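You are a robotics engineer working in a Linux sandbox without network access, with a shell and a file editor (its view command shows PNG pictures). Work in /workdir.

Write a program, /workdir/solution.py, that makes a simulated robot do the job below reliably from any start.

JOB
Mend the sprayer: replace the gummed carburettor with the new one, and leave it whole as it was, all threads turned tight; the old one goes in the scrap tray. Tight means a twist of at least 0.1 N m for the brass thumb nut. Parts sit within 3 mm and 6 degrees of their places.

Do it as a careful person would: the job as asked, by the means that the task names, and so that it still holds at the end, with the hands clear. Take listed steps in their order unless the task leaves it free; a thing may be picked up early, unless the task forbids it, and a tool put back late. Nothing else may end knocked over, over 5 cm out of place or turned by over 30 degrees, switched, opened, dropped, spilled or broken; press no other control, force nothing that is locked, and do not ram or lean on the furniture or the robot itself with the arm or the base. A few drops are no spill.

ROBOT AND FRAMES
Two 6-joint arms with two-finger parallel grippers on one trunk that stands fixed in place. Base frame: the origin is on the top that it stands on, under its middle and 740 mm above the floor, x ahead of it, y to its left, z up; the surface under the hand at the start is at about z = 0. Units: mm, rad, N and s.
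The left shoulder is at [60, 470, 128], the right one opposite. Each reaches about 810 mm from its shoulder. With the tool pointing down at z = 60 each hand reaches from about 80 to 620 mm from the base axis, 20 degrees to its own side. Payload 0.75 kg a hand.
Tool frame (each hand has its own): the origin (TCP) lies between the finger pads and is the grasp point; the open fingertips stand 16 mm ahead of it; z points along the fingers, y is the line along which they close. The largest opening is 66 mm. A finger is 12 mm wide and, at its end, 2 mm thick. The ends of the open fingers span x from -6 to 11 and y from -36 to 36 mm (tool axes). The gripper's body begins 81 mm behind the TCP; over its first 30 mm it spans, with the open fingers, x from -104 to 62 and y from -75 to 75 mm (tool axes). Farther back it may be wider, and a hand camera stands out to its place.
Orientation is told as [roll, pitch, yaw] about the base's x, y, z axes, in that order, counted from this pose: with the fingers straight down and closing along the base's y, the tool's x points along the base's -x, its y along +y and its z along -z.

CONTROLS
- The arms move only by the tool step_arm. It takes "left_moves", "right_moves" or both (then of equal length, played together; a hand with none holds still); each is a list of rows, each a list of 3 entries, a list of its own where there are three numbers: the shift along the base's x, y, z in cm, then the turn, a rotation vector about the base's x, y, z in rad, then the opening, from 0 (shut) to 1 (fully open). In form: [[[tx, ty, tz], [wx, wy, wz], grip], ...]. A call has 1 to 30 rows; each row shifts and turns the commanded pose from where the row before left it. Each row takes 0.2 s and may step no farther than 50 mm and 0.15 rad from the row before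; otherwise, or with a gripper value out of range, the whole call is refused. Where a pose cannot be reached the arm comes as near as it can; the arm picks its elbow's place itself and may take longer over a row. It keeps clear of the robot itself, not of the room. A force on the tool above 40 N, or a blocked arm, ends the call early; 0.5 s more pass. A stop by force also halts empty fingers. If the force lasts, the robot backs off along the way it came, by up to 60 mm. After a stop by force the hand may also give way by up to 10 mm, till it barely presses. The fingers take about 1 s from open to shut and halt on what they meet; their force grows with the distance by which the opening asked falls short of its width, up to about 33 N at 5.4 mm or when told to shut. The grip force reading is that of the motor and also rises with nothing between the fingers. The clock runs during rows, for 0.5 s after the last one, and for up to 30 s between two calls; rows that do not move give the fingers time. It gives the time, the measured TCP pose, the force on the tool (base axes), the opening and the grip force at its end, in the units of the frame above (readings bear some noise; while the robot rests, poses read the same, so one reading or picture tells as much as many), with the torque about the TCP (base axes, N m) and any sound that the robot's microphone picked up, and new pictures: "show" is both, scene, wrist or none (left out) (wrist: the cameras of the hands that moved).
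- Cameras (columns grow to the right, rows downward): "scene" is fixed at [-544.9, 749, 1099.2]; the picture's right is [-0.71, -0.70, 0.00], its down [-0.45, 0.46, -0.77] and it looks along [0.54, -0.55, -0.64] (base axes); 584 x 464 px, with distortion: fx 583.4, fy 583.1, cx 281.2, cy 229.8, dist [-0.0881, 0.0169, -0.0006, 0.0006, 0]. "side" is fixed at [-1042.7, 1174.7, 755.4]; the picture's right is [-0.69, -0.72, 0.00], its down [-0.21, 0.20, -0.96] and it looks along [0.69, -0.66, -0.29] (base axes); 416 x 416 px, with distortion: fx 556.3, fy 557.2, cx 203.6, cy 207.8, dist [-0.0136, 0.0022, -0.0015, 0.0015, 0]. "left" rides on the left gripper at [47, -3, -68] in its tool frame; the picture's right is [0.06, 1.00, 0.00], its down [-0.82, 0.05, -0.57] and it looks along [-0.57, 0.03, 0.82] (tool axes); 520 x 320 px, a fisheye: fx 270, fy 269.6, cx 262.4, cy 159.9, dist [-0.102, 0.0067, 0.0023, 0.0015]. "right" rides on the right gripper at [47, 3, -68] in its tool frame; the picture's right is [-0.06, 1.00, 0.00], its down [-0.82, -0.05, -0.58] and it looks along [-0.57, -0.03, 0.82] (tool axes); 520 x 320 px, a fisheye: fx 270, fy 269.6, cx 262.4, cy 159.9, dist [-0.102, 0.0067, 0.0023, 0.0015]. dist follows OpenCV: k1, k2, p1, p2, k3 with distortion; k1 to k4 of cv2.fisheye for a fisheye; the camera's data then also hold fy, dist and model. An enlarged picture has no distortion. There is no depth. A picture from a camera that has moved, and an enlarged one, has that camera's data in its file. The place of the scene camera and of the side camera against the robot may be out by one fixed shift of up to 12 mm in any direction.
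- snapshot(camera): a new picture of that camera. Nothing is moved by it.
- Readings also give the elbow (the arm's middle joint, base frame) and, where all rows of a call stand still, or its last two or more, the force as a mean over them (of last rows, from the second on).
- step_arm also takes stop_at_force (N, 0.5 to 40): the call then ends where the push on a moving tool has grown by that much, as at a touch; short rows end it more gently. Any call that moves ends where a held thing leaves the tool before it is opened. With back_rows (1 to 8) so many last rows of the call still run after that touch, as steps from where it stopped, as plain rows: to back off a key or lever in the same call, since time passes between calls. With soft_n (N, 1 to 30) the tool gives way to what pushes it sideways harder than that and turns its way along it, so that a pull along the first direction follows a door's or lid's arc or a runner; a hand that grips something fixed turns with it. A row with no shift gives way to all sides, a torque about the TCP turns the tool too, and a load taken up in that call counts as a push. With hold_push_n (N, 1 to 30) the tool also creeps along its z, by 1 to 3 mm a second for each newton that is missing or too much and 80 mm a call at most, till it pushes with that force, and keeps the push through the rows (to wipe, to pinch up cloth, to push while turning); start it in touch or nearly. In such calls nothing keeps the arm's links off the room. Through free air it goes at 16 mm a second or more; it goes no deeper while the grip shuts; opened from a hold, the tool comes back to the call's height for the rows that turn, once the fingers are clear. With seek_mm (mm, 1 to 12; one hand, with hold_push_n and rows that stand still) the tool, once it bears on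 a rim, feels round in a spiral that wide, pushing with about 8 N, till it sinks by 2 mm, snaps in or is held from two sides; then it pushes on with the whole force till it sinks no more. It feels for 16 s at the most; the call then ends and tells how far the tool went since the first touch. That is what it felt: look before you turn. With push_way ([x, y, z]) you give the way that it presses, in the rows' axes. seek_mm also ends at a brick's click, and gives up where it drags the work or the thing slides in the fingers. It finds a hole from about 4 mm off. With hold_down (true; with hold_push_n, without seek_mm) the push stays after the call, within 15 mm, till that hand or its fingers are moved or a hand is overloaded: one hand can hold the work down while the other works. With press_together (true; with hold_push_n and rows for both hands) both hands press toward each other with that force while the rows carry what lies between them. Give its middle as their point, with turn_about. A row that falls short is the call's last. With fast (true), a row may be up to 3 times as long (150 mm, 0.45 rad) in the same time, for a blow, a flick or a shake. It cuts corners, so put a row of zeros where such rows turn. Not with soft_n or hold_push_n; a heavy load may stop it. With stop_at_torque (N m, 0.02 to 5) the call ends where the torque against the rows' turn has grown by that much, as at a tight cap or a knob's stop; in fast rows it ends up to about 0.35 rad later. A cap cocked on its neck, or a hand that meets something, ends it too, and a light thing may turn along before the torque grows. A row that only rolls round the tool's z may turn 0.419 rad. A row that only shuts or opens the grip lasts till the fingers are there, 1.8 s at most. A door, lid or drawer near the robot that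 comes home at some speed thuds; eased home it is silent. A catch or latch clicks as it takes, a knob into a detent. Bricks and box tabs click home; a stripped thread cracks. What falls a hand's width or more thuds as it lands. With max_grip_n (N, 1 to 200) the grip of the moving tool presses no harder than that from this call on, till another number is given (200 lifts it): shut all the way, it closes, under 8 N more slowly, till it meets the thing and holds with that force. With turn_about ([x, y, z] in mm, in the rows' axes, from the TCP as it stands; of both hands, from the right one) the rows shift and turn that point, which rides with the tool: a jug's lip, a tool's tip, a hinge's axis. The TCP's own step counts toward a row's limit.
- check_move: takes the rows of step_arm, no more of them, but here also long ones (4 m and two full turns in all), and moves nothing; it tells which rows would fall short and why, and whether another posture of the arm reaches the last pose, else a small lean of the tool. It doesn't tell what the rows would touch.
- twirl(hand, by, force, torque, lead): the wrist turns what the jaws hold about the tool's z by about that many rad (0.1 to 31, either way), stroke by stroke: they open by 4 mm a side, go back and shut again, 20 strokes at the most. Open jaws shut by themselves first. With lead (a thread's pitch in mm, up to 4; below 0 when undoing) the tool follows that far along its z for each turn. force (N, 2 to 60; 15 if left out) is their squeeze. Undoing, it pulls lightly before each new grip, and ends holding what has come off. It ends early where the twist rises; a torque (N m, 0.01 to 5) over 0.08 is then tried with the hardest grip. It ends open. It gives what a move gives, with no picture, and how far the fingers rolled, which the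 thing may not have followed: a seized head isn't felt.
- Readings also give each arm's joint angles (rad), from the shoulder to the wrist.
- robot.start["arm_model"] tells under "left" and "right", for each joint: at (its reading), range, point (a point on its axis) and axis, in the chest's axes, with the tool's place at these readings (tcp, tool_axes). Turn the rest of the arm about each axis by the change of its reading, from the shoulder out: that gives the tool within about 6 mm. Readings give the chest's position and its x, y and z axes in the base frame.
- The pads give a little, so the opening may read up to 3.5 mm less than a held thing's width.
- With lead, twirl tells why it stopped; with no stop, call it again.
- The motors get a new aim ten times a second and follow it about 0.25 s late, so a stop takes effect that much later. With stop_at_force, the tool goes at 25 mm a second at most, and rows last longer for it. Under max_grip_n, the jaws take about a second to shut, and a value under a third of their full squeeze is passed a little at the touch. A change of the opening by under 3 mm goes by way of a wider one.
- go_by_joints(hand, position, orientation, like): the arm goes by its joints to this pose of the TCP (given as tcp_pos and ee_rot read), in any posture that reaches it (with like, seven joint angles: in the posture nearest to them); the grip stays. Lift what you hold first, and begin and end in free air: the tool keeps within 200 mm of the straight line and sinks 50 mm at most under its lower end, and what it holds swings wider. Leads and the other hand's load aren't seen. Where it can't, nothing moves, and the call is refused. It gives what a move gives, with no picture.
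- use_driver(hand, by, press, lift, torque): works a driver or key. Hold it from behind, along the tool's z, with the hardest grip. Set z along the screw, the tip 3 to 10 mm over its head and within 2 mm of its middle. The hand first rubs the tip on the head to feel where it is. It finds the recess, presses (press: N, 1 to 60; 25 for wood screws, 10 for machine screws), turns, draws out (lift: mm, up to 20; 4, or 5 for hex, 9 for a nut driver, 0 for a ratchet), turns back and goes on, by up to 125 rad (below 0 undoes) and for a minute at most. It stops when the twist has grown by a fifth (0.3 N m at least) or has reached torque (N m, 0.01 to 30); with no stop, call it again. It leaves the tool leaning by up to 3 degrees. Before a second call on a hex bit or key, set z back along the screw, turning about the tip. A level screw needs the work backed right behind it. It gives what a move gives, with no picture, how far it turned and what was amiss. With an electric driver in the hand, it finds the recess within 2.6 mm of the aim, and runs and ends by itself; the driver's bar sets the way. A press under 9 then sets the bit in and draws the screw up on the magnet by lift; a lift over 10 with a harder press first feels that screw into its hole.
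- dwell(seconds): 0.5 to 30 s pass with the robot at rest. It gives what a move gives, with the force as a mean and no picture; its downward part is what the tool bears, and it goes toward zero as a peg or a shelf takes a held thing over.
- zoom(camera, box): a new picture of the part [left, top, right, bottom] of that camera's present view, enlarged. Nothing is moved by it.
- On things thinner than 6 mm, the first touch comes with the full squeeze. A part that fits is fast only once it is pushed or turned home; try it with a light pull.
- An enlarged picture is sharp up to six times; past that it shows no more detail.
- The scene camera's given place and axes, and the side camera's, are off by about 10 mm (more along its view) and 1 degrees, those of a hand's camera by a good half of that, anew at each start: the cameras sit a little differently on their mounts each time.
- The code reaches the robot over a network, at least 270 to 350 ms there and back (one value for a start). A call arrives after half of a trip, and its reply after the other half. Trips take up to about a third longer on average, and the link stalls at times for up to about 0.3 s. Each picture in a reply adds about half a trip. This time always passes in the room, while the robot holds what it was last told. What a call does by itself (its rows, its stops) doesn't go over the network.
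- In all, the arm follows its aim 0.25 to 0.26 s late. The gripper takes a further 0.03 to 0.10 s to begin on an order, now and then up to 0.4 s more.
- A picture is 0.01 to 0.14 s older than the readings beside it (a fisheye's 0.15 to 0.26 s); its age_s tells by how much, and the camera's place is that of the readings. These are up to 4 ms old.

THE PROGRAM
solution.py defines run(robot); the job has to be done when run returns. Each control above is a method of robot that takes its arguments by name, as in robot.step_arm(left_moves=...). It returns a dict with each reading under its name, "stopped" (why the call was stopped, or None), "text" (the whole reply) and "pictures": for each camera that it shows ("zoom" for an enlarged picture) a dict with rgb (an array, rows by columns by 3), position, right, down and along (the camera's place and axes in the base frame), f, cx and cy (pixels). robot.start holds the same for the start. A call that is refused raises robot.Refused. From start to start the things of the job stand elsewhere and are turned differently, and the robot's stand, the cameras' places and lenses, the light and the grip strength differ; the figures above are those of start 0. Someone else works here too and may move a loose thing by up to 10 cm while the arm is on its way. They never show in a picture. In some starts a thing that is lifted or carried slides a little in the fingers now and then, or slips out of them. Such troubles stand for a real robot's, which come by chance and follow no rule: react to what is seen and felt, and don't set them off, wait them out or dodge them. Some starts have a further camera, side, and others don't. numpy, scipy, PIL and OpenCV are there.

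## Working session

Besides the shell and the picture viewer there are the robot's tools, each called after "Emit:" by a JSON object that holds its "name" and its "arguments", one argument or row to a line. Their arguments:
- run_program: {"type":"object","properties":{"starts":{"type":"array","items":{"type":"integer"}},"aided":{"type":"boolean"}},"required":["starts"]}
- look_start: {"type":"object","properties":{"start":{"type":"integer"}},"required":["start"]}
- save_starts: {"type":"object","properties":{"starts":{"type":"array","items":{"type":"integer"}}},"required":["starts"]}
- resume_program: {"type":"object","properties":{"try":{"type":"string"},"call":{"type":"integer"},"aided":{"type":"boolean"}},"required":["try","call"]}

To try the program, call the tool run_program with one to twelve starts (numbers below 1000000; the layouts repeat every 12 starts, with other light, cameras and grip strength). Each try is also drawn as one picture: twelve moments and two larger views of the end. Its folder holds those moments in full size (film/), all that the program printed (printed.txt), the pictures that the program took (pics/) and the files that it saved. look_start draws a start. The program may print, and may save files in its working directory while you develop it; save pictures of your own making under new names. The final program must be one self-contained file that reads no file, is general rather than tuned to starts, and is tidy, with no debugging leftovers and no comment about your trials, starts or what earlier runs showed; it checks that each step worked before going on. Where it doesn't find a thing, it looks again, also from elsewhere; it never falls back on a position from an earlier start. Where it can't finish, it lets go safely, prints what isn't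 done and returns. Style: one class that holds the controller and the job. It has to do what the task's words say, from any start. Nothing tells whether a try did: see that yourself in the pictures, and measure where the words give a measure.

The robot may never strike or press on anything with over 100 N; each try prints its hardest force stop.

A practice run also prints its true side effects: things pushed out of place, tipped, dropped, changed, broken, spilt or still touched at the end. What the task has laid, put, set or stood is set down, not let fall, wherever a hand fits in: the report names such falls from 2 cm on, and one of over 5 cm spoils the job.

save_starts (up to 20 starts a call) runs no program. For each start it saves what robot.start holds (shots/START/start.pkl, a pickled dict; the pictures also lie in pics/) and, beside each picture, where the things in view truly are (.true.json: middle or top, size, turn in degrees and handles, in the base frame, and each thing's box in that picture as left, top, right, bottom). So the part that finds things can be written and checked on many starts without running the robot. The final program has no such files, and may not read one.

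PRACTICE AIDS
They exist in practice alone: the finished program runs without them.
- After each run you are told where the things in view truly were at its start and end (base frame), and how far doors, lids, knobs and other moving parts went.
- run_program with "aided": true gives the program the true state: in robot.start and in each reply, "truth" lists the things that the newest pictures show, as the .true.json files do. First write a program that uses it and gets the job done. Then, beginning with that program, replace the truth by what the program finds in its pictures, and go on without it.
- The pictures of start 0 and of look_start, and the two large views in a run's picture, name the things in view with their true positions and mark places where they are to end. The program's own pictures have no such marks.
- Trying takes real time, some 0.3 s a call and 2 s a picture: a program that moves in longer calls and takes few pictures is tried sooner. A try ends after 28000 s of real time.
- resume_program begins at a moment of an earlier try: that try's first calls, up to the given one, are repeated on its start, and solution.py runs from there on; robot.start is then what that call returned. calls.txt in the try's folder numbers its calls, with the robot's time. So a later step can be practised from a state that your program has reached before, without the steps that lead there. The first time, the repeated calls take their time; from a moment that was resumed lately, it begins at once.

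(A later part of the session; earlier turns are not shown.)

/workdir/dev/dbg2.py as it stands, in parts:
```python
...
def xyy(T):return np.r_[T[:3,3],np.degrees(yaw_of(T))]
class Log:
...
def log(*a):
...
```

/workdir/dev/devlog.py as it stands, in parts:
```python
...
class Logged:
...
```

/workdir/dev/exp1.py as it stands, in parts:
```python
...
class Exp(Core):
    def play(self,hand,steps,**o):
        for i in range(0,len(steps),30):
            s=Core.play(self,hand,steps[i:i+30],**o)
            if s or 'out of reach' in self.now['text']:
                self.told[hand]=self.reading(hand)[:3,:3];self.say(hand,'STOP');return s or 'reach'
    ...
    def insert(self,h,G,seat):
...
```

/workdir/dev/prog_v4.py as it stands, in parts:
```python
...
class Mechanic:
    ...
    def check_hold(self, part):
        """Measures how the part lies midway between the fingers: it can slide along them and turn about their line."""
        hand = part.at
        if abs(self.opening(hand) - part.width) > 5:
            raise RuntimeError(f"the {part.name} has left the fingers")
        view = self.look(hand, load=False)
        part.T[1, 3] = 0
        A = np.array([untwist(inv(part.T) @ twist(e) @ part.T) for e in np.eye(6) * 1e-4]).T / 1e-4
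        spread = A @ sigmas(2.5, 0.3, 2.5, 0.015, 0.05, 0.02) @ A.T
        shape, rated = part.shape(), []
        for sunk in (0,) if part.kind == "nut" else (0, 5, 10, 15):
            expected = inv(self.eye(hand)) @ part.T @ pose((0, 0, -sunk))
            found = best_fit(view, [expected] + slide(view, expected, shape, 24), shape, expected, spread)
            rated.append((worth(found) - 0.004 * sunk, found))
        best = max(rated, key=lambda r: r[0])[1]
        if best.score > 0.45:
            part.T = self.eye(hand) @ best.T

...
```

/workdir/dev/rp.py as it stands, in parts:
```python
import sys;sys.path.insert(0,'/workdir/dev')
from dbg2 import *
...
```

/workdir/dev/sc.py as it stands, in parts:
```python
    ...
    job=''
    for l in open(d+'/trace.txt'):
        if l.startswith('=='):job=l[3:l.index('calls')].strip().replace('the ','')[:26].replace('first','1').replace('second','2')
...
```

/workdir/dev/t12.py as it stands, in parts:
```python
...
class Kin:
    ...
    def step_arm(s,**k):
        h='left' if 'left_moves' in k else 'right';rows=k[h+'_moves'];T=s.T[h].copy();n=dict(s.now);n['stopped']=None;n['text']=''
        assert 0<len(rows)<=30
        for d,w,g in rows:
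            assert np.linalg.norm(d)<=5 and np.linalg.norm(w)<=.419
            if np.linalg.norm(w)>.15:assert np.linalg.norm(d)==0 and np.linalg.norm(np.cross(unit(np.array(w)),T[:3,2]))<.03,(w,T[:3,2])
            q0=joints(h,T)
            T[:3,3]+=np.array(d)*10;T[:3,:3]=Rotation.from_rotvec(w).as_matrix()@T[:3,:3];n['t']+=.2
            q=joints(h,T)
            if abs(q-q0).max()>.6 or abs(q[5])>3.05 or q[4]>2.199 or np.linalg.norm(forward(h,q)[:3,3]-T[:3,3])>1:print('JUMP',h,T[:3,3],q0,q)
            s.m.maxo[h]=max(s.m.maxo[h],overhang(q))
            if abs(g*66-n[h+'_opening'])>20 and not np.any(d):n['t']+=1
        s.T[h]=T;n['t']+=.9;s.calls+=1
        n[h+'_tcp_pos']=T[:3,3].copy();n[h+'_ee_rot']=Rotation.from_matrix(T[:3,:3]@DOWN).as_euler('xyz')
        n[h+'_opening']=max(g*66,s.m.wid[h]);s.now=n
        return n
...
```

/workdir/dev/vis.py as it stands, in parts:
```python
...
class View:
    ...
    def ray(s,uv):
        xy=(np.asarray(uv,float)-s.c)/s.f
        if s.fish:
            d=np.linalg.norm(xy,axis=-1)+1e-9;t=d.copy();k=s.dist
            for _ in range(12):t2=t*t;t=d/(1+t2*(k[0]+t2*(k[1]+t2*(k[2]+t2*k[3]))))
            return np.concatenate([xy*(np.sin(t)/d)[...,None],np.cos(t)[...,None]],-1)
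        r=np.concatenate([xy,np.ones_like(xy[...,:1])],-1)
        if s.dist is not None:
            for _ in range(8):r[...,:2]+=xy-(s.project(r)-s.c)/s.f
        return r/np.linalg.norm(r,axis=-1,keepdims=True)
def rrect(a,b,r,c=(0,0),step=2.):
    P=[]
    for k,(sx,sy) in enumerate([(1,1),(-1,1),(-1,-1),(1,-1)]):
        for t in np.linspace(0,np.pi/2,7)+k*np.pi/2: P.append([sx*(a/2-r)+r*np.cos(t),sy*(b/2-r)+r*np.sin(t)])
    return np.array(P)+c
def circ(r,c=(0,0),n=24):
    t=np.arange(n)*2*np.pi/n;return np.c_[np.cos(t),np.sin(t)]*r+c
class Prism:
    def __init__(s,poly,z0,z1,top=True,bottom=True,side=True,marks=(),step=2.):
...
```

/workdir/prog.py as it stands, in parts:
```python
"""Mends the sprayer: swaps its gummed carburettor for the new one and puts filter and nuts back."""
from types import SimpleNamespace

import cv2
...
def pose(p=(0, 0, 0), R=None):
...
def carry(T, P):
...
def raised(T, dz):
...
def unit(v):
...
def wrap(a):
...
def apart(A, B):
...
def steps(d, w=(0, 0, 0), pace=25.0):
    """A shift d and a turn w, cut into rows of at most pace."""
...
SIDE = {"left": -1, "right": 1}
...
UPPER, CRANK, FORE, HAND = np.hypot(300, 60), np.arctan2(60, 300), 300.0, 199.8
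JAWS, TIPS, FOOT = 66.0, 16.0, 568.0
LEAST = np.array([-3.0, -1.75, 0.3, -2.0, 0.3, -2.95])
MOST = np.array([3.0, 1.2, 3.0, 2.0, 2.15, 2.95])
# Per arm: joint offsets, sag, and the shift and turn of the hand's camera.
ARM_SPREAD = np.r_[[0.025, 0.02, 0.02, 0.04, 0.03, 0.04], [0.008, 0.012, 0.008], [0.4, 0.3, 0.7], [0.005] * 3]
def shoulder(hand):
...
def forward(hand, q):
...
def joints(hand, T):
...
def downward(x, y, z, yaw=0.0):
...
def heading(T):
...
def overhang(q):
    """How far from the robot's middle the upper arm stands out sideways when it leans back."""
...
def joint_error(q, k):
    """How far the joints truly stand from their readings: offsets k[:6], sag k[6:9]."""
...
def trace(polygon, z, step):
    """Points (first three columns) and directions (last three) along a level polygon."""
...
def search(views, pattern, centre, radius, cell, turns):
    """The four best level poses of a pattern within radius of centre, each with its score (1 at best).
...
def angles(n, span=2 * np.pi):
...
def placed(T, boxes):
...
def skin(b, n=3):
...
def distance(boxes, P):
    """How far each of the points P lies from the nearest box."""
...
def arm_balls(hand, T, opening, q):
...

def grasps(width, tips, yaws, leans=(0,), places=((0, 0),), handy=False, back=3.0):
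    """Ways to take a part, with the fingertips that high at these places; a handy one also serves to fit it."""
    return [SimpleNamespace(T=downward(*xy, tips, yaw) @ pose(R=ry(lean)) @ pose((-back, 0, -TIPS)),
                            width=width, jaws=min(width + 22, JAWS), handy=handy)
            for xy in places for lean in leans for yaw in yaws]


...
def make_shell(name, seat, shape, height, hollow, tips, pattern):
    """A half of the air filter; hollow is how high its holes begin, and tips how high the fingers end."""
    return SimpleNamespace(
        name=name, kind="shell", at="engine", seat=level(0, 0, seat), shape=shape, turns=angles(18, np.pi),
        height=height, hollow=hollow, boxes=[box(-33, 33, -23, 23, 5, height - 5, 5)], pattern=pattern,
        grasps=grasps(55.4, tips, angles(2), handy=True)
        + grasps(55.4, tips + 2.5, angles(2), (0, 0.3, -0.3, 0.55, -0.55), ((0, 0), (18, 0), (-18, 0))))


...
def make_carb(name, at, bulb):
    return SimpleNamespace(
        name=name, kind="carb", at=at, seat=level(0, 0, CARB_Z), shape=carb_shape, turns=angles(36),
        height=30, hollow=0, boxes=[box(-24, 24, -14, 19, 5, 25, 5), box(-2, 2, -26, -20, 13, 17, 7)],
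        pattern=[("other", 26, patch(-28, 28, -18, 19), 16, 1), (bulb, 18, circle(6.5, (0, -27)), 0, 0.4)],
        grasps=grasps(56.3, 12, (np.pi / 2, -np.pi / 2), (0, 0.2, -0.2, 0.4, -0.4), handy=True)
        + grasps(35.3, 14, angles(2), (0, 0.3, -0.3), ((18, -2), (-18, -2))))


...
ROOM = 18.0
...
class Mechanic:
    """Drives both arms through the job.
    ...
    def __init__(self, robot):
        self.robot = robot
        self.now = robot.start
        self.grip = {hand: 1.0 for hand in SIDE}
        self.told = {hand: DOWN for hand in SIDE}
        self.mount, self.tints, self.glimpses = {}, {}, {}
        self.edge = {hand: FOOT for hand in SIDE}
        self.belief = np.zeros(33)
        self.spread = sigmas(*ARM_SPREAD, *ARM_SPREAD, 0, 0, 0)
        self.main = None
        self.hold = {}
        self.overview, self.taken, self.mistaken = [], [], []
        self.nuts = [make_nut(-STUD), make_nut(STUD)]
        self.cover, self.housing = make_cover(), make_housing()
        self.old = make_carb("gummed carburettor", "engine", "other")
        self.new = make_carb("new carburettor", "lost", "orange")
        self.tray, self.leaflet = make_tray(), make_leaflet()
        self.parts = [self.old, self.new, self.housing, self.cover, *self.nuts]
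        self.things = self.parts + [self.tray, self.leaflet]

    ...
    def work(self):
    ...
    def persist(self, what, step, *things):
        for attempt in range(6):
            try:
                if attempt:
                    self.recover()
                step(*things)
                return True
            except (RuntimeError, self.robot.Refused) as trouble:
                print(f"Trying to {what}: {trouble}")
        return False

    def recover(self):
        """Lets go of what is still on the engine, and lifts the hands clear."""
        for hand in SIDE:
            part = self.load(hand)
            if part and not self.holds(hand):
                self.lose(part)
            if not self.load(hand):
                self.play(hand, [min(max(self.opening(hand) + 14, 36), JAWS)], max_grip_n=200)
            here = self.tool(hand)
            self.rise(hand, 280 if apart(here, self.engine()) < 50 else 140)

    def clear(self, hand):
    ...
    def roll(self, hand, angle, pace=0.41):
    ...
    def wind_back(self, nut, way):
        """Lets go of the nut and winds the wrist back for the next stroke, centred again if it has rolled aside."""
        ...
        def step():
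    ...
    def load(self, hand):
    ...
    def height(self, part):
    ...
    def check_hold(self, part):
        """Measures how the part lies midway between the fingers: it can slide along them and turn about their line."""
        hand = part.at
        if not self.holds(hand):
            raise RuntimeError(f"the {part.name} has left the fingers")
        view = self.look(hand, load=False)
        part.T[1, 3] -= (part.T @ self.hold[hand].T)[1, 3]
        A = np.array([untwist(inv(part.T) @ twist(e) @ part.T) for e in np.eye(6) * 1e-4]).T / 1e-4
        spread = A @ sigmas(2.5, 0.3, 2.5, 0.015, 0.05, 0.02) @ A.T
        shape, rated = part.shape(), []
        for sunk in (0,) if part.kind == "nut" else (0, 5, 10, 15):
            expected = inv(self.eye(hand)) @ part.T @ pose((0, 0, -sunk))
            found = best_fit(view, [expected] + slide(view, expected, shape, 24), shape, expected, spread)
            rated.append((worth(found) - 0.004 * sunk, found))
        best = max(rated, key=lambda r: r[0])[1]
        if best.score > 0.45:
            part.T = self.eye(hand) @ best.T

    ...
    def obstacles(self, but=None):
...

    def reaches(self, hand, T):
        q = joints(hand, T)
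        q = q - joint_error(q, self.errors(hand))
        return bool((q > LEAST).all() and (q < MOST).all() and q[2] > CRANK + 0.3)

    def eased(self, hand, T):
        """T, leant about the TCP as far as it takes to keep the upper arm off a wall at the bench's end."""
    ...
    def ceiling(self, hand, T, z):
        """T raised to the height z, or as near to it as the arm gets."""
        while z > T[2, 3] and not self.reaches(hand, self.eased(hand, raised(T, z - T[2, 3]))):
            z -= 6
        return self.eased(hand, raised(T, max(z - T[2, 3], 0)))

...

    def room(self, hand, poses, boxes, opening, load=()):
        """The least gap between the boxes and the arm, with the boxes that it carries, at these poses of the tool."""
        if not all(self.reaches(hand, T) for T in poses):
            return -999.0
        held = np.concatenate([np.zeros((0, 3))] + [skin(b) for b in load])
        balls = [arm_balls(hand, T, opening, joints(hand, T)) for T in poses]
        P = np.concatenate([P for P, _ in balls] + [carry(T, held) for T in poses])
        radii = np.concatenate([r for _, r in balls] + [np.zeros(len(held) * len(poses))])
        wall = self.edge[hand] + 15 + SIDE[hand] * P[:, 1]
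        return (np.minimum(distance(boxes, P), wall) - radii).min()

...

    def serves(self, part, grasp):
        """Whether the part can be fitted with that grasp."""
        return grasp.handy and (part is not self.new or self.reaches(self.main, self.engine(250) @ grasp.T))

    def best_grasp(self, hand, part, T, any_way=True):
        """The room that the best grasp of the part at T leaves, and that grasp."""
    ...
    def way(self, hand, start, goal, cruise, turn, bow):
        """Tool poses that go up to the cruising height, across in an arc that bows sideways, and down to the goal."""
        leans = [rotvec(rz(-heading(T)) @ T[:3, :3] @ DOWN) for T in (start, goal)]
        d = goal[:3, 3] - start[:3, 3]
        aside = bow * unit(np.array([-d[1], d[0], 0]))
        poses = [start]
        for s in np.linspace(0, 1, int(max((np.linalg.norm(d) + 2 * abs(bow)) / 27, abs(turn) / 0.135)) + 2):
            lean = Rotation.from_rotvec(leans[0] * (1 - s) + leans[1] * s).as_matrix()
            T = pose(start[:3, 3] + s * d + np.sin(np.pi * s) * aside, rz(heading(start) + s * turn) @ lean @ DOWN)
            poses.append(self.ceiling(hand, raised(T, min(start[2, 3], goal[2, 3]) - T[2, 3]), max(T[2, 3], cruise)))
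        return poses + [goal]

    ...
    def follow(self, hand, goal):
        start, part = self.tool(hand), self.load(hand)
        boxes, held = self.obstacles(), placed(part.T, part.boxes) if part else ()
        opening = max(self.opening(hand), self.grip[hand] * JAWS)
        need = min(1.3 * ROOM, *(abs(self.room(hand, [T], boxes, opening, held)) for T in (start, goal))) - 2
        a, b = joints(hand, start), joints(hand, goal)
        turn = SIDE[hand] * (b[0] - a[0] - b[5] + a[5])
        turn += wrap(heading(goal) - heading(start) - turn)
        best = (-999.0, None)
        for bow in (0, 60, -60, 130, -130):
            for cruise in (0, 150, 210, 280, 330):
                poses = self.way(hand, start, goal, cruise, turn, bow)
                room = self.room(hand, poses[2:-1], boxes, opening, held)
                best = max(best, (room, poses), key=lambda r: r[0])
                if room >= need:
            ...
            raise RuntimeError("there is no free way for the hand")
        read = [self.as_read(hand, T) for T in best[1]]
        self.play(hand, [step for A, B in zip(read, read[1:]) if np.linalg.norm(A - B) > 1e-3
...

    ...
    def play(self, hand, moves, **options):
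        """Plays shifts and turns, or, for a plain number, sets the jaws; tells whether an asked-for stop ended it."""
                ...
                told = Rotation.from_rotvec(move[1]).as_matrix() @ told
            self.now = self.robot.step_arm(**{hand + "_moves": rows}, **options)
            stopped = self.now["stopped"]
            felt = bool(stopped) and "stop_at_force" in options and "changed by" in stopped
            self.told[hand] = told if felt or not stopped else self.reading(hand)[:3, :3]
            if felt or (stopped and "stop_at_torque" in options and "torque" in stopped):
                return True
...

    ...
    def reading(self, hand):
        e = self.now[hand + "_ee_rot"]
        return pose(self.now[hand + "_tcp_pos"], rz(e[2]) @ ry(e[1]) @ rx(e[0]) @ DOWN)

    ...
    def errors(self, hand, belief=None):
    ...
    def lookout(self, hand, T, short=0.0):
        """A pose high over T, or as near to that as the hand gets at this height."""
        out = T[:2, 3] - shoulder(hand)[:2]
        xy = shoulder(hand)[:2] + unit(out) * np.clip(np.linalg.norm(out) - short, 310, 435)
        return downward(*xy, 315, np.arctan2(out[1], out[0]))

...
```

```bash
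cd /workdir && cat > /tmp/a.py <<'E'
import sys;sys.path.insert(0,'/workdir/dev')
from rp import *
import glob,collections,re
C=collections.Counter()
for run in sorted(glob.glob('runs/02[5-8]*')):
    L=devlog.load(run);tr={int(l.split()[0]):l for l in open(run+'/trace.txt') if re.match(r' *\d+ t=',l)}
    for i,(n,k,r) in enumerate(L):
        if n!='step_arm':continue
        for l in r['text'].split('\n'):
            if not re.match(r'(left|right)_|chest|t:',l):
                C[re.sub(r'[-\d.]+|left|right','#',l)[:170]]+=1
                if 'out of reach' in l:print(run[-3:],i,re.sub(r' +',' ',(tr.get(i) or tr.get(i+1)).split(' F ')[0][4:]),l[l.index('can:')+5:].replace('(1 is at the shoulder)','')[:110])
for k,v in C.most_common():print(v,k)
E
python3 /tmp/a.py | cut -c1-220 | head -50; sed -n '/^28[5-9] /p;/^29[0-2] /p' runs/028_start262/trace.txt | cut -c1-120
```

```text
241 230 t=512 l follow n=16 [ 92.7 -54.1 255.7] [ 0.7 -11.5 -20.4] row 9 (row 9: the arm is stretched; short by 18.0 mm and 0.035 rad)
247 215 t=531 r follow n=38 [167.8 -55.2 337.3] [ 1.1 2.3 74.9] row 5 (row 5: joint 5 at its end ; short by 16.0 mm and 0.122 rad)
249 211 t=477 l follow n=37 [229.1 -15.3 188.9] [ 2.9 4. -64.6] row 11 (row 11: the arm is stretched; short by 8.0 mm and 0.14 rad)
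253 331 t=719 l follow n=23 [ 85.8 -72.1 261.4] [ -0.8 -10.5 -64.6] row 7 (row 7: the arm is stretched; short by 9.0 mm and 0.052 rad)
258 247 t=550 l follow n=24 [306. -28. 134.] [ -3. -2.6 -175.7] row 23 (row 23: the arm is stretched; short by 3.0 mm and 0.035 rad)
259 204 t=489 r follow n=35 [ 106.2 -114.7 282.1] [-0.9 24.1 89.9] row 22 (row 22: joint 5 at its end ; short by 4.0 mm and 0.07 rad)
259 205 t=489 r follow n=35 [ 106.2 -114.7 282.1] [-0.9 24.1 89.9] row 1 (row 1: joint 5 at its end ; short by 5.0 mm and 0.07 rad)
262 290 t=597 r look_around n=3 [-81. -70.1 308.7] [ 0.8 -0.2 -129.9] row 2 (row 2: the arm would meet the robot's body; short by 0.0 mm and 0.192 rad)
262 292 t=598 r look_around n=3 [-81. -70.2 308.9] [ 0.7 -0.1 -130. ] row 1 (row 1: the arm would meet the robot's body; short by 0.0 mm and 0.349 rad)
262 294 t=600 r look_around n=3 [-80.9 -70.2 309.2] [ 0.7 -0.1 -130. ] row 1 (row 1: the arm would meet the robot's body; short by 0.0 mm and 0.349 rad)
262 296 t=602 r look_around n=3 [-80.8 -70.2 309.5] [ 0.7 -0.1 -130. ] row 1 (row 1: the arm would meet the robot's body; short by 0.0 mm and 0.349 rad)
262 298 t=603 r look_around n=3 [-80.8 -70.3 309.7] [ 0.7 -0.1 -130. ] row 1 (row 1: the arm would meet the robot's body; short by 0.0 mm and 0.349 rad)
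10072 # joints allow a turn about the tool's z of: [#, #]
363 stopped in row # (# hand): the force on the tool changed by as much as was asked; the commanded pose now lies on the row's line, as far along as the tool got
48 stopped in row # (# hand): the torque grew by the amount asked; the commanded pose is now the measured one
5 # hand out of reach, approached as far as the arm can: row # (row #: the arm would meet the robot's body; short by # mm and # rad)
4 # hand out of reach, approached as far as the arm can: row # (row #: the arm is stretched; short by # mm and # rad)
3 # hand out of reach, approached as far as the arm can: row # (row #: joint # at its end (# is at the shoulder); short by # mm and # rad)
1 stopped in row # (# hand): the held thing # the tool; the commanded pose is now the measured one
286 t=590 r follow n=40 [ -75.7 -102.3  126.4] [  0.4  -1.7 -90.2] F [ 4.2 -8.3 -1.7] Mz -0.03 o 57.1 g 0.1 
288 t=595 r follow n=16 [-81.4 -69.8 308.4] [   0.7   -0.8 -101.1] F [-6.2 16.5  9.4] Mz 0.07 o 57.1 g 0.2 
290 t=597 r look_around n=3 [-81.  -70.1 308.7] [   0.8   -0.2 -129.9] F [-1.6  3.4 -0.5] Mz 0.04 o 57.1 g 0.0 
292 t=598 r look_around n=3 [-81.  -70.2 308.9] [   0.7   -0.1 -130. ] F [-0.5  4.2 -1.4] Mz 0.06 o 57.1 g 0.2 
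```

```bash
cd /workdir && cat > /tmp/a.py <<'E'
import sys;sys.path.insert(0,'/workdir/dev')
from rp import *
import glob,re
np.set_printoptions(precision=2)
rd=lambda r,h:pose(r[h+'_tcp_pos'],rz(r[h+'_ee_rot'][2])@ry(r[h+'_ee_rot'][1])@rx(r[h+'_ee_rot'][0])@DOWN)
span=lambda h,T:np.linalg.norm(T[:3,3]-T[:3,2]*HAND-shoulder(h))
O=[]
for run in sorted(glob.glob('runs/02[78]*')):
    L=devlog.load(run);now=L[0][2];told={h:rd(now,h) for h in SIDE}
    for i,(n,k,r) in enumerate(L):
        if n!='step_arm':continue
        h='left' if 'left_moves' in k else 'right';T=told[h];P=[T]
        for row in k[h+'_moves']:T=pose(T[:3,3]+10*np.array(row[0]),Rotation.from_rotvec(row[1]).as_matrix()@T[:3,:3]);P.append(T)
        m=re.search(r'can: row (\d+).*?: (.*?);',r['text']);R=rd(r,h)
        if m:
            j=int(m[1])
            if 'body' not in m[2]:print(run[-3:],i,m[2][:20],'span',[round(span(h,X)) for X in P[max(j-2,0):j+1]],'pitch',[round(joints(h,X)[4],2) for X in P[max(j-2,0):j+1]],'read',round(span(h,R)),round(joints(h,R)[4],2),'off0',told[h][:3,3]-rd(now,h)[:3,3])
            break
        elif r['stopped'] and 'changed by' in r['stopped']:
            u=unit(T[:3,3]-told[h][:3,3]);T=pose(told[h][:3,3]+u*(u@(R[:3,3]-told[h][:3,3])),T[:3,:3])
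        elif r['stopped']:T=R
        else:O.append([*(T[:3,3]-R[:3,3]),span(h,T)-span(h,R),joints(h,T)[4]-joints(h,R)[4],span(h,T),max(span(h,X) for X in P),max(joints(h,X)[4] for X in P),len(P)])
        told[h]=T;now=r
O=np.array(O);print(np.percentile(O,[0,1,50,99,100],0));print(np.percentile(O[O[:,5]>570],[0,5,50,95,100],0))
E
python3 /tmp/a.py | cut -c1-220 | head -50
```

```text
241 230 the arm is stretched span [593, 595, 597] pitch [np.float64(1.83), np.float64(1.87), np.float64(1.91)] read 606 2.07 off0 [-5.48  3.21 16.02]
247 215 joint 5 at its end ( span [589, 596, 602] pitch [np.float64(2.12), np.float64(2.16), np.float64(2.23)] read 598 2.18 off0 [ 0.95 -3.08 -2.45]
249 211 the arm is stretched span [601, 604, 604] pitch [np.float64(1.87), np.float64(1.94), np.float64(1.97)] read 605 1.98 off0 [ 3.23  0.   11.16]
253 331 the arm is stretched span [603, 603, 605] pitch [np.float64(1.82), np.float64(1.85), np.float64(1.91)] read 606 1.95 off0 [-2.63 -4.5  12.24]
258 247 the arm is stretched span [592, 599, 606] pitch [np.float64(1.77), np.float64(1.83), np.float64(1.98)] read 605 1.93 off0 [ 4.93  0.37 18.85]
259 204 joint 5 at its end ( span [546, 553, 560] pitch [np.float64(2.16), np.float64(2.19), np.float64(2.22)] read 553 2.19 off0 [0.15 6.66 6.76]
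[[-11.35 -14.48 -13.92 -27.17  -0.17 188.08 188.08   0.33   2.  ]
 [ -7.84  -9.74  -8.96 -20.19  -0.12 229.29 235.28   0.63   2.  ]
 [  0.32   0.47   2.27  -2.26  -0.02 506.86 513.59   1.62   6.  ]
 [  5.5   12.39  15.94   5.64   0.03 587.75 594.96   2.07  31.  ]
 [  9.91  16.96  23.09   8.64   0.06 604.73 605.56   2.19  31.  ]]
[[-10.81 -11.61 -13.36 -18.38  -0.17 570.09 570.24   1.32   2.  ]
 [ -5.02  -5.73  -4.18  -8.08  -0.07 570.98 571.43   1.41   2.  ]
 [  0.51  -0.24   3.26  -1.14  -0.02 582.06 583.86   1.99   4.  ]
 [  4.63   3.08  19.18   2.46   0.02 595.63 599.22   2.08  23.6 ]
 [  6.15   6.74  22.8    4.14   0.05 604.73 605.56   2.19  31.  ]]
```

```bash
cd /workdir && cat > /tmp/ed.py <<'E'
s=open('prog.py').read()
def rep(a,b,n=1):
    global s
    assert s.count(a)==n,(s.count(a),a)
    s=s.replace(a,b)
def between(a,b,new):
    global s
    i=s.index(a);j=s.index(b,i);s=s[:i]+new+s[j:]
rep("""(0, 0.2, -0.2, 0.4, -0.4), handy=True)
        + grasps(35.3, 14, angles(2), (0, 0.3, -0.3), ((18, -2), (-18, -2))))
""","""(0, 0.2, -0.2, 0.4, -0.4), handy=True)
        + grasps(56.3, 14, (np.pi / 2, -np.pi / 2), (0.6, -0.6)))
""")
rep("def grasps(width, tips, yaws, leans=(0,), places=((0, 0),), handy=False, back=3.0):","def grasps(width, tips, yaws, leans=(0,), shifts=(0,), handy=False, back=3.0):")
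rep("with the fingertips that high at these places; a handy one also serves to fit it","with the fingertips that high and shifted along it; a handy one also serves to fit it")
rep("downward(*xy, tips, yaw)","downward(x, 0, tips, yaw)")
rep("for xy in places for lean","for x in shifts for lean")
rep("((0, 0), (18, 0), (-18, 0))))","(0, 18, -18)))")
rep("        part.T[1, 3] -= (part.T @ self.hold[hand].T)[1, 3]\n","        part.T[1, 3] = 0\n")
rep("""LEAST = np.array([-3.0, -1.75, 0.3, -2.0, 0.3, -2.95])
MOST = np.array([3.0, 1.2, 3.0, 2.0, 2.15, 2.95])
""","""LEAST = np.array([-3.0, -1.75, CRANK + 0.33, -2.0, 0.3, -2.95])
MOST = np.array([3.0, 1.2, 3.0, 2.0, 2.14, 2.95])
SLACK = np.array([0, 0, 0.13, 0, 0.04, 0])
""")
rep("""    def reaches(self, hand, T):
        q = joints(hand, T)
        q = q - joint_error(q, self.errors(hand))
        return bool((q > LEAST).all() and (q < MOST).all() and q[2] > CRANK + 0.3)
""","""    def reaches(self, hand, T, slack=0.0):
        q = joints(hand, T)
        q = q - joint_error(q, self.errors(hand))
        return bool((q > LEAST + slack).all() and (q < MOST - slack).all())
""")
rep("""        \"\"\"T raised to the height z, or as near to it as the arm gets.\"\"\"
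        while z > T[2, 3] and not self.reaches(hand, self.eased(hand, raised(T, z - T[2, 3]))):
""","""        \"\"\"T raised to the height z, or as near to it as the arm gets with ease.\"\"\"
        while z > T[2, 3] and not self.reaches(hand, self.eased(hand, raised(T, z - T[2, 3])), self.slack):
""")
between("    def room(self, hand, poses","    def serves(",'''    def rooms(self, hand, poses, boxes, opening, load=()):
        """At each pose of the tool, the least gap between the boxes and the arm with the boxes that it carries."""
        held = np.concatenate([np.zeros((0, 3))] + [skin(b) for b in load])
        balls = [arm_balls(hand, T, opening, joints(hand, T)) for T in poses]
        P = np.concatenate([np.r_[centres, carry(T, held)] for T, (centres, _) in zip(poses, balls)])
        gaps = np.minimum(distance(boxes, P), self.edge[hand] + 15 + SIDE[hand] * P[:, 1])
        return (gaps.reshape(len(poses), -1) - np.r_[balls[0][1], np.zeros(len(held))]).min(1)

    def shaft(self, hand, T, boxes, opening, load=()):
        """The room on the way straight down to T."""
        poses = [T] + [self.eased(hand, raised(T, dz)) for dz in (25, 50, 80)]
        if overhang(joints(hand, T)) > self.edge[hand] + 5 or not all(self.reaches(hand, T) for T in poses):
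            return -999.0
        return self.rooms(hand, poses, boxes, opening, load).min()

''')
rep("raised(T, min(start[2, 3], goal[2, 3]) - T[2, 3]), max(T[2, 3], cruise)))","raised(T, min(start[2, 3], goal[2, 3], 110) - T[2, 3]), max(T[2, 3], cruise)))")
between("        need = min(1.3 * ROOM, *(abs","        read = [self.as_read",'''        first, last = self.rooms(hand, [start, goal], boxes, opening, held)
        a, b = joints(hand, start), joints(hand, goal)
        turn = SIDE[hand] * (b[0] - a[0] - b[5] + a[5])
        turn += wrap(heading(goal) - heading(start) - turn)
        best = (-999.0, None)
        for bow, cruise in product((0, 60, -60, 130, -130), (0, 150, 210, 280, 330)):
            poses = self.way(hand, start, goal, cruise, turn, bow)
            rooms = self.rooms(hand, poses, boxes, opening, held)
            if rooms.min() > min(first, last, 5) - 3 and all(self.reaches(hand, T) for T in poses[2:-1]):
                needs = [min(1.3 * ROOM, first + 0.2 * apart(T, start), last + 0.2 * apart(T, goal)) for T in poses]
                best = max(best, ((rooms - needs).min(), poses), key=lambda r: r[0])
                if best[0] > -3:
                    break
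        if best[1] is None:
            raise RuntimeError("there is no free way for the hand")
''')
rep("from types import SimpleNamespace\n","from itertools import product\nfrom types import SimpleNamespace\n")
rep("""            stopped = self.now["stopped"]
""","""            stopped = self.now["stopped"]
            if "out of reach" in self.now["text"]:
                stopped, self.slack = "the arm cannot follow", self.slack + SLACK / 2
""")
rep("""        self.hold = {}
""","""        self.hold = {}
        self.slack = SLACK
        self.troubled = False
""")
rep("""        for attempt in range(6):
            try:
                if attempt:
                    self.recover()
                step(*things)
                return True
            except (RuntimeError, self.robot.Refused) as trouble:
""","""        for _ in range(8):
            try:
                if self.troubled:
                    self.troubled = False
                    self.recover()
                step(*things)
                return True
            except (RuntimeError, self.robot.Refused) as trouble:
                self.troubled = True
""")
rep('''"""Lets go of what is still on the engine, and lifts the hands clear."""''','''"""Opens each hand that has no part firmly in it, and lifts the hands clear."""''')
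rep("""        \"\"\"A pose high over T, or as near to that as the hand gets at this height.\"\"\"
        out = T[:2, 3] - shoulder(hand)[:2]
""","""        \"\"\"A pose high over T, or as near to that as the hand gets at this height, clear of the robot's post.\"\"\"
        out = np.array([max(T[0, 3], 90), T[1, 3]]) - shoulder(hand)[:2]
""")
open('prog.py','w').write(s)
E
python3 /tmp/ed.py; cat dev/t12.py; cat > /tmp/a.py <<'E'
import sys;sys.path.insert(0,'/workdir/dev')
from rp import *
for r,z in((435,315),(425,315),(462,270),(440,278)):print(r,z,(joints('left',downward(60,470-r,z))-[0,0,CRANK,0,0,0]).round(2).tolist())
E
python3 /tmp/a.py
```

```text
import sys
sys.path.insert(0,'/workdir/dev')
from t11 import *
Log.dir=None
class Kin:
    calls=0
    class Refused(Exception):pass
    def __init__(s,m):s.m=m;s.now=dict(m.now);s.T={h:m.reading(h) for h in SIDE};s.now['t']=0;s.start=m.robot.start
    def step_arm(s,**k):
        h='left' if 'left_moves' in k else 'right';rows=k[h+'_moves'];T=s.T[h].copy();n=dict(s.now);n['stopped']=None;n['text']=''
        assert 0<len(rows)<=30
        for d,w,g in rows:
            assert np.linalg.norm(d)<=5 and np.linalg.norm(w)<=.419
            if np.linalg.norm(w)>.15:assert np.linalg.norm(d)==0 and np.linalg.norm(np.cross(unit(np.array(w)),T[:3,2]))<.03,(w,T[:3,2])
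            q0=joints(h,T)
            T[:3,3]+=np.array(d)*10;T[:3,:3]=Rotation.from_rotvec(w).as_matrix()@T[:3,:3];n['t']+=.2
            q=joints(h,T)
            if abs(q-q0).max()>.6 or abs(q[5])>3.05 or q[4]>2.199 or np.linalg.norm(forward(h,q)[:3,3]-T[:3,3])>1:print('JUMP',h,T[:3,3],q0,q)
            s.m.maxo[h]=max(s.m.maxo[h],overhang(q))
            if abs(g*66-n[h+'_opening'])>20 and not np.any(d):n['t']+=1
        s.T[h]=T;n['t']+=.9;s.calls+=1
        n[h+'_tcp_pos']=T[:3,3].copy();n[h+'_ee_rot']=Rotation.from_matrix(T[:3,:3]@DOWN).as_euler('xyz')
        n[h+'_opening']=max(g*66,s.m.wid[h]);s.now=n
        return n
class Sim(Dbg):
    def look(s,h,load=True):s.robot.now['t']+=2.5
    def find(s,th,v,near,r):
        th.at='bench'
        if th is s.new and s.truth is not None:th.T=s.truth;s.truth=None
        return True
    def measure(s,p,v):return True
    def stays(s,p,v):return True
    def inspect(s,h,v=None):s.look(h);return True
    def sits(s,p):return True
    def check_hold(s,p):s.look(0)
    def grasp(s,h,p,force=200):s.wid[h]=p.width;s.play(h,[0])
    def comes_off(s):s.k+=1;return s.k%2==0 and s.k<5
    def lower(s,p,z,force=7,touch=True):s.play(p.at,steps((0,0,z-s.height(p)),pace=3));return 0
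    def run_down(s,n):
        for k in range(7):s.wind_back(n,1);s.play(s.main,[0]);s.play(s.main,s.roll(s.main,STROKE))
    def tighten(s,n):s.play(s.main,[36]);return True
    def release(s,p,at):s.wid[p.at]=0;Mechanic.release(s,p,at)
    def free_spot(s,p,taker=None):
        t=time.time();T=Mechanic.free_spot(s,p,taker);h=p.at
        print('  spot',p.name[:6],h[0],xyy(T)[[0,1,3]],'room %.0f'%s.shaft(h,T@inv(p.T),s.obstacles(),p.jaws,placed(p.T,p.boxes)),taker and '%.0f'%s.best_grasp(taker,p,T)[0],'%.1fs'%(time.time()-t),end=';');return T
    def pick_up(s,h,p):
        r,G=s.best_grasp(h,p,p.T)
        if p.kind=='carb':print('  pick',p.name[:6],h[0],'room %.0f lean %.1f'%(r,np.arccos(-G[2,2])),end=';')
        Mechanic.pick_up(s,h,p)
for s in map(int,sys.argv[1:]):
    Log.f=open(f'/tmp/sim{s}.txt','w')
    m,views,t=load(s)
    for th in(m.leaflet,m.tray,m.new):m.find(th,views,m.engine(),450)
    m.overview=m.unmasked(views);[m.find_edge(h) for h in SIDE];m.maxo={h:0 for h in SIDE};m.__class__=Sim;m.wid={h:0 for h in SIDE};m.k=0;m.first=1;m.t0=time.time()
    x=t['new carburettor'];m.truth=level(*m.new.T[:2,3],0,np.radians(x['yaw']))@level(0,0,0)
    m.robot=Kin(m);m.now=m.robot.now;m.told={h:m.reading(h)[:3,:3] for h in SIDE}
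    print('start',s,end=' ');t0=time.time();m.work();print('   edge',list(m.edge.values()),'over',np.array(list(m.maxo.values())),'t=%.0f calls %d cpu %.0f'%(m.now['t'],m.robot.calls,time.time()-t0))
435 315 [1.57, 0.37, 0.56, -0.0, 2.01, 1.57]
425 315 [1.57, 0.32, 0.65, -0.0, 1.98, 1.57]
462 270 [1.57, 0.42, 0.65, -0.0, 1.88, 1.57]
440 278 [1.57, 0.32, 0.77, -0.0, 1.86, 1.57]
```

```bash
cd /workdir && cat > dev/t19.py <<'E'
# kinematic test of the planner with randomly moved things: python3 dev/t19.py FIRST LAST
import sys;sys.path.insert(0,'/workdir/dev')
from rp import *
import glob,io,contextlib
Log.dir=None
class Kin:
    calls=0
    class Refused(Exception):pass
    def __init__(s,m):s.m=m;s.now=dict(m.now);s.T={h:m.reading(h) for h in SIDE};s.now['t']=0;s.start=m.robot.start
    def step_arm(s,**k):
        m=s.m;h='left' if 'left_moves' in k else 'right';rows=k[h+'_moves'];T=s.T[h].copy();n=dict(s.now);n['stopped']=None;n['text']=''
        assert 0<len(rows)<=30
        who=sys._getframe(3).f_code.co_name;P=[]
        for d,w,g in rows:
            assert np.linalg.norm(d)<=5 and np.linalg.norm(w)<=.419
            if np.linalg.norm(w)>.15:assert np.linalg.norm(d)==0 and np.linalg.norm(np.cross(unit(np.array(w)),T[:3,2]))<.03,(w,T[:3,2])
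            q0=joints(h,T)
            T[:3,3]+=np.array(d)*10;T[:3,:3]=Rotation.from_rotvec(w).as_matrix()@T[:3,:3];n['t']+=.2
            q=joints(h,T)
            if abs(q-q0).max()>.6 or abs(q[5])>3.05 or q[4]>2.16 or q[2]-CRANK<.27:m.notes.append('LIMIT %s %s %s %s'%(who,h,T[:3,3],np.round(q,2).tolist()))
            P.append(forward(h,q+joint_error(q,m.errors(h))))
        if who in('follow','look_around','confirms'):
            p=m.load(h);r=m.rooms(h,P,m.obstacles(),max(g*66,m.wid[h]),placed(p.T,p.boxes) if p else ()).min();m.least=min(m.least,r)
        s.T[h]=T;n['t']+=.9;s.calls+=1
        n[h+'_tcp_pos']=T[:3,3].copy();n[h+'_ee_rot']=Rotation.from_matrix(T[:3,:3]@DOWN).as_euler('xyz')
        n[h+'_opening']=max(g*66,m.wid[h]);s.now=n
        return n
class Sim(Dbg):
    def look(s,h,load=True):s.robot.now['t']+=2.5
    def shove(s,th):
        if any(th is t for t in s.moved) or s.rng.random()>s.p:return False
        s.moved.append(th)
        for _ in range(99):
            a=s.rng.uniform(0,7);r=s.rng.uniform(40,100);T=pose((r*np.cos(a),r*np.sin(a),0))@th.T
            P=np.concatenate([carry(T,skin(b,5)) for b in th.boxes])
            if distance(s.obstacles(th),P).min()>3 and P[:,0].min()>-55 and abs(P[:,1]).max()<560 and all(apart(T,o.T)>(95 if s.tray in(o,th) else 0) for o in s.things if o.at=='bench' and o is not th):th.T=T;return True
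    def find(s,th,v,near,r):
        th.at='bench'
        if r==130:s.shove(th)
        return True
    def measure(s,p,v):return True
    def stays(s,p,v):
        if s.old.at in SIDE and s.shove(p):p.at='lost';return False
        return True
    def inspect(s,h,v=None):s.look(h);return True
    def sits(s,p,*a):return True
    def on_studs(s,p):return False
    def check_hold(s,p):s.look(0)
    def grasp(s,h,g,force=200):s.wid[h]=g.width;Mechanic.grasp(s,h,g,force)
    def comes_off(s):s.k+=1;return s.k%2==0 and s.k<5
    def lower(s,p,z,force=7,touch=True):s.play(p.at,steps((0,0,z-s.height(p)),pace=3));return 0
    def run_down(s,n):
        for k in range(2):s.wind_back(n,1);s.play(s.main,[0]);s.play(s.main,s.roll(s.main,STROKE))
    def tighten(s,n):s.wid[s.main]=0;s.play(s.main,[36]);return True
    def release(s,p,at):s.wid[p.at]=0;Mechanic.release(s,p,at)
    def pick_up(s,h,p):
        r,G=s.best_grasp(h,p,p.T);s.picks+=1
        if r<3:s.notes.append('pick %s room %.0f at %s'%(p.name[:10],r,xyy(p.T)))
        Mechanic.pick_up(s,h,p)
    def set_down(s,p,spot):
        h=p.at;r=s.shaft(h,spot@inv(p.T),s.obstacles(),s.hold[h].jaws,placed(p.T,p.boxes))
        if r<3:s.notes.append('put %s room %.0f at %s'%(p.name[:10],r,xyy(spot)))
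        Mechanic.set_down(s,p,spot)
runs=sorted(glob.glob('runs/027_*'))
for k in range(int(sys.argv[1]),int(sys.argv[2])):
    d=runs[k%12];Log.f=open(f'/tmp/sim{k}.txt','w')
    m=Sim(NS(start=pickle.load(open(d+'/log.pkl','rb'))[2],calls=0));c=pickle.load(open(d+'/ck1.pkl','rb'))
    for a in('belief','spread','mount','tints','main','edge','overview','now'):setattr(m,a,c[a])
    for a in('tray','leaflet','new'):getattr(m,a).T,getattr(m,a).at=c[a].T,c[a].at
    m.told={h:m.reading(h)[:3,:3] for h in SIDE};m.wid={h:0 for h in SIDE};m.k=0;m.first=1;m.t0=time.time()
    m.rng=np.random.default_rng(k);m.p=0 if k<12 else .6;m.moved=[];m.notes=[];m.least=99;m.picks=0
    m.robot=Kin(m);m.now=m.robot.now;o=io.StringIO()
    with contextlib.redirect_stdout(o):m.work()
    o=list(dict.fromkeys(o.getvalue().split('\n')[:-1]));bad=o!=['The sprayer is mended.']
    if bad or m.notes or m.least<3 or k<12:print(k,'layout',k%12,'least %.0f picks %d cpu %.0f'%(m.least,m.picks,time.time()-m.t0),[x[:90] for x in o] if bad else '',list(dict.fromkeys(m.notes))[:3],flush=True)
E
export OMP_NUM_THREADS=1; (timeout 550 python3 dev/t19.py 0 36 > /tmp/o1.txt 2>&1 & timeout 550 python3 dev/t19.py 36 72 > /tmp/o2.txt 2>&1; wait); cat /tmp/o1.txt /tmp/o2.txt | cut -c1-330
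```

```text
0 layout 0 least 21 picks 7 cpu 7  []
1 layout 1 least 25 picks 7 cpu 9  []
2 layout 2 least 21 picks 7 cpu 7  []
3 layout 3 least 18 picks 5 cpu 7  []
4 layout 4 least 11 picks 5 cpu 4  []
5 layout 5 least 22 picks 5 cpu 9  []
6 layout 6 least 22 picks 6 cpu 12  []
7 layout 7 least 25 picks 5 cpu 7  []
8 layout 8 least 21 picks 7 cpu 6  []
9 layout 9 least 18 picks 5 cpu 7  []
10 layout 10 least 13 picks 6 cpu 8  []
11 layout 11 least 22 picks 5 cpu 4  []
14 layout 2 least 21 picks 15 cpu 11 ['Trying to refit the filter cover: there is no room for a hand at the filter cover', 'Not done: refit the filter cover; tighten the first nut; tighten the second nut'] ['pick filter cov room -10 at [276.   97.5   0.   90. ]']
17 layout 5 least 23 picks 14 cpu 11 ['Trying to tighten the first nut: there is no room for a hand at the thumb nut', 'Not done: tighten the first nut; tighten the second nut'] ['pick thumb nut room -19 at [ 367.5 -204.6    0.     0. ]']
20 layout 8 least 9 picks 13 cpu 11  ['put new carbur room 3 at [  13.9   89.7    0.  -150. ]']
23 layout 11 least -3 picks 9 cpu 6  ['pick thumb nut room -1 at [ 347.1 -124.1    0.     0. ]']
24 layout 0 least -2 picks 12 cpu 8  ['pick gummed car room -4 at [ -4.9 -91.9   0.  119.7]']
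35 layout 11 least 22 picks 10 cpu 6  ['pick filter hou room 3 at [ 178.  -296.9    0.  -119.7]']
36 layout 0 least 22 picks 15 cpu 7 ['Trying to refit the filter cover: there is no room for a hand at the filter cover', 'Not done: refit the filter cover; tighten the first nut; tighten the second nut'] ['pick filter cov room -26 at [362.4 305.6   0.  179.6]']
43 layout 7 least 5 picks 11 cpu 11  ['pick new carbur room -4 at [ 187.9 -247.4    0.    30. ]']
44 layout 8 least 21 picks 43 cpu 101 ['Trying to fit the new carburettor: the new carburettor cannot be got hold of', 'Not done: fit the new carburettor; refit the filter housing; refit the filter cover; tight'] []
47 layout 11 least -7 picks 10 cpu 7  ['pick thumb nut room -6 at [ 369.9 -126.2    0.     0. ]']
56 layout 8 least 21 picks 42 cpu 78 ['Trying to fit the new carburettor: the new carburettor cannot be got hold of', 'Not done: fit the new carburettor; refit the filter housing; refit the filter cover; tight'] []
58 layout 10 least 20 picks 11 cpu 8  ['pick new carbur room 0 at [  87.5  178.4    0.  -140. ]']
59 layout 11 least 11 picks 11 cpu 7  ['pick filter hou room 3 at [ 178.  -296.9    0.  -119.7]']
68 layout 8 least 19 picks 14 cpu 12  ['pick gummed car room 3 at [ 125.5 -137.6    0.  -150. ]']
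```

```bash
cd /workdir && grep -E "grasp|release" /tmp/sim44.txt | sed -n 20,32p | cut -c1-90; for k in 14 36 17; do echo $k; grep -E "release" /tmp/sim$k.txt | cut -c1-70; done; python3 - <<'E'
import pickle,sys
sys.path.insert(0,'dev')
from rp import *
for r in(240,242,245,248):
    c=pickle.load(open(f'runs/027_start{r}/ck1.pkl','rb'));print(r,xyy(c['leaflet'].T),xyy(c['tray'].T),c['belief'][30:])
E
```

```text
 97 t=273 l release n=1 [240.5 327.3  17.3] [  0.1  -0.  -59.9] F [-2.2  9.3 -8.4] Mz -0.0
104 t=291 l grasp n=1 [151.9  59.8 170. ] [-0.  -0.  -0.1] F [-2.2  9.3 -8.4] Mz -0.05 o 5
111 t=313 l release n=1 [120.5 -92.7  28. ] [  0.   -0.  -59.9] F [-2.2  9.3 -8.4] Mz -0.0
121 t=343 r grasp n=1 [ 162.6 -108.8   28. ] [ -0.    0.  -59.9] F [ 0.  -0.5 -0.6] Mz 0.0
135 t=394 r release n=1 [  23.9 -145.1   31.6] [  -0.1   -0.  -119.9] F [ 0.  -0.5 -0.6] M
143 t=416 r grasp n=1 [ 233.6 -116.6   28. ] [  0.   -0.  160.1] F [ 0.  -0.5 -0.6] Mz 0.0
150 t=434 r release n=1 [146.1 -91.5  27.6] [  -0.    -0.1 -149.9] F [ 0.  -0.5 -0.6] Mz 0
159 t=456 r grasp n=1 [ 152.3 -177.2   28. ] [  -0.    -0.  -149.9] F [ 0.  -0.5 -0.6] Mz 
166 t=473 r release n=1 [146.1 -91.4  27.6] [  -0.    -0.1 -149.9] F [ 0.  -0.5 -0.6] Mz 0
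174 t=491 r grasp n=1 [143.3 -92.9  27. ] [  -0.    11.4 -149.9] F [ 0.  -0.5 -0.6] Mz 0.0
181 t=508 r release n=1 [143.1 -92.9  26.6] [  -0.1   11.3 -149.9] F [ 0.  -0.5 -0.6] Mz 0
189 t=526 r grasp n=1 [143.  -92.9  27. ] [  -0.    11.4 -149.9] F [ 0.  -0.5 -0.6] Mz 0.0
196 t=543 r release n=1 [143.1 -92.9  26.6] [  -0.1   11.3 -149.9] F [ 0.  -0.5 -0.6] Mz 0
14
 34 t=96 l release n=1 [ 51.7 179.4  17.8] [ -0.  -0. 150.] F [-0.7  1
 68 t=189 l release n=1 [171.7 224.4  17.8] [ 0. -0. 60.] F [-0.7  1.5
 82 t=231 l release n=1 [291.7 197.6  20.3] [ 0. -0. 90.] F [-0.7  1.5
 96 t=273 l release n=1 [278.4 311.8  16.7] [  0.   0. -60.] F [-0.7  
110 t=312 l release n=1 [113.  -93.3  28. ] [  0.   0. -60.] F [-0.7  
134 t=391 r release n=1 [  52.  -273.9   31.7] [  3.1   3.4 135.1] F [
151 t=447 r release n=1 [113.3 -93.   27.9] [ -0.  -0. -60.] F [-1.7  
167 t=497 l release n=1 [144.8  59.  170. ] [ 0.   0.  -0.7] F [-0.7  
183 t=553 l release n=1 [141.7  56.2 189. ] [  0.    0.  -90.7] F [-0.
36
 34 t=96 l release n=1 [ 59.1 182.6  17.4] [  0.1  -0.3 149.6] F [-0.9
 68 t=189 l release n=1 [179.  227.1  17.4] [ 0.2  0.2 59.6] F [-0.9  
 82 t=228 l release n=1 [266.2 316.6  19.9] [  0.2  -0.2 179.4] F [-0.
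 96 t=266 l release n=1 [ 30.4 255.1  16.3] [ -0.2   0.3 -60.7] F [-0.
110 t=305 l release n=1 [ 87.4 -89.1  27.9] [  -0.    -0.  -150.7] F [
127 t=359 r release n=1 [  29.4 -203.6   31.5] [   0.2    0.1 -120.4] 
144 t=420 l release n=1 [147.1  62.4 169.9] [ -0.1   0.  177.3] F [-0.
160 t=475 l release n=1 [149.4  59.9 188.9] [ -0.2   0.2 -92.4] F [-0.
17
 33 t=91 r release n=1 [ 308.9 -249.6   17.9] [ 0. -0. 90.] F [2.  7.1
 67 t=187 r release n=1 [ 413.9 -309.6   18. ] [  -0.   -0. -180.] F [
 81 t=226 r release n=1 [ 311.6 -338.1   20.4] [ 0.   0.  30.1] F [2. 
 95 t=266 r release n=1 [  25.2 -237.4   16.9] [ -0.    0.  -59.9] F [
109 t=309 r release n=1 [ 146.7 -284.2   31.9] [  0.    0.  -14.9] F [
126 t=365 r release n=1 [137.8 -39.1 169.1] [  -0.    11.5 -179.7] F [
142 t=414 r release n=1 [143.8 -36.4 189. ] [ 0.  -0.  90.2] F [2.  7.
157 t=460 r release n=1 [143.7 -36.6 204.5] [ 0.   0.  90.2] F [2.  7.
240 [430.   54.3   0.  -80. ] [  30.  -201.7    0.   120. ] [150.   62.3  -1.6]
242 [ 429.7   27.6    0.  -105. ] [   5.7 -208.4    0.   105. ] [141.7  59.6  -1.6]
245 [383.8  24.2   0.  -80. ] [ 143.8 -283.8    0.    75. ] [143.8 -39.8  -1.6]
248 [412.9 -68.3   0.  -85. ] [  16.9 -200.3    0.     0. ] [148.9  59.7  -1.6]
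```

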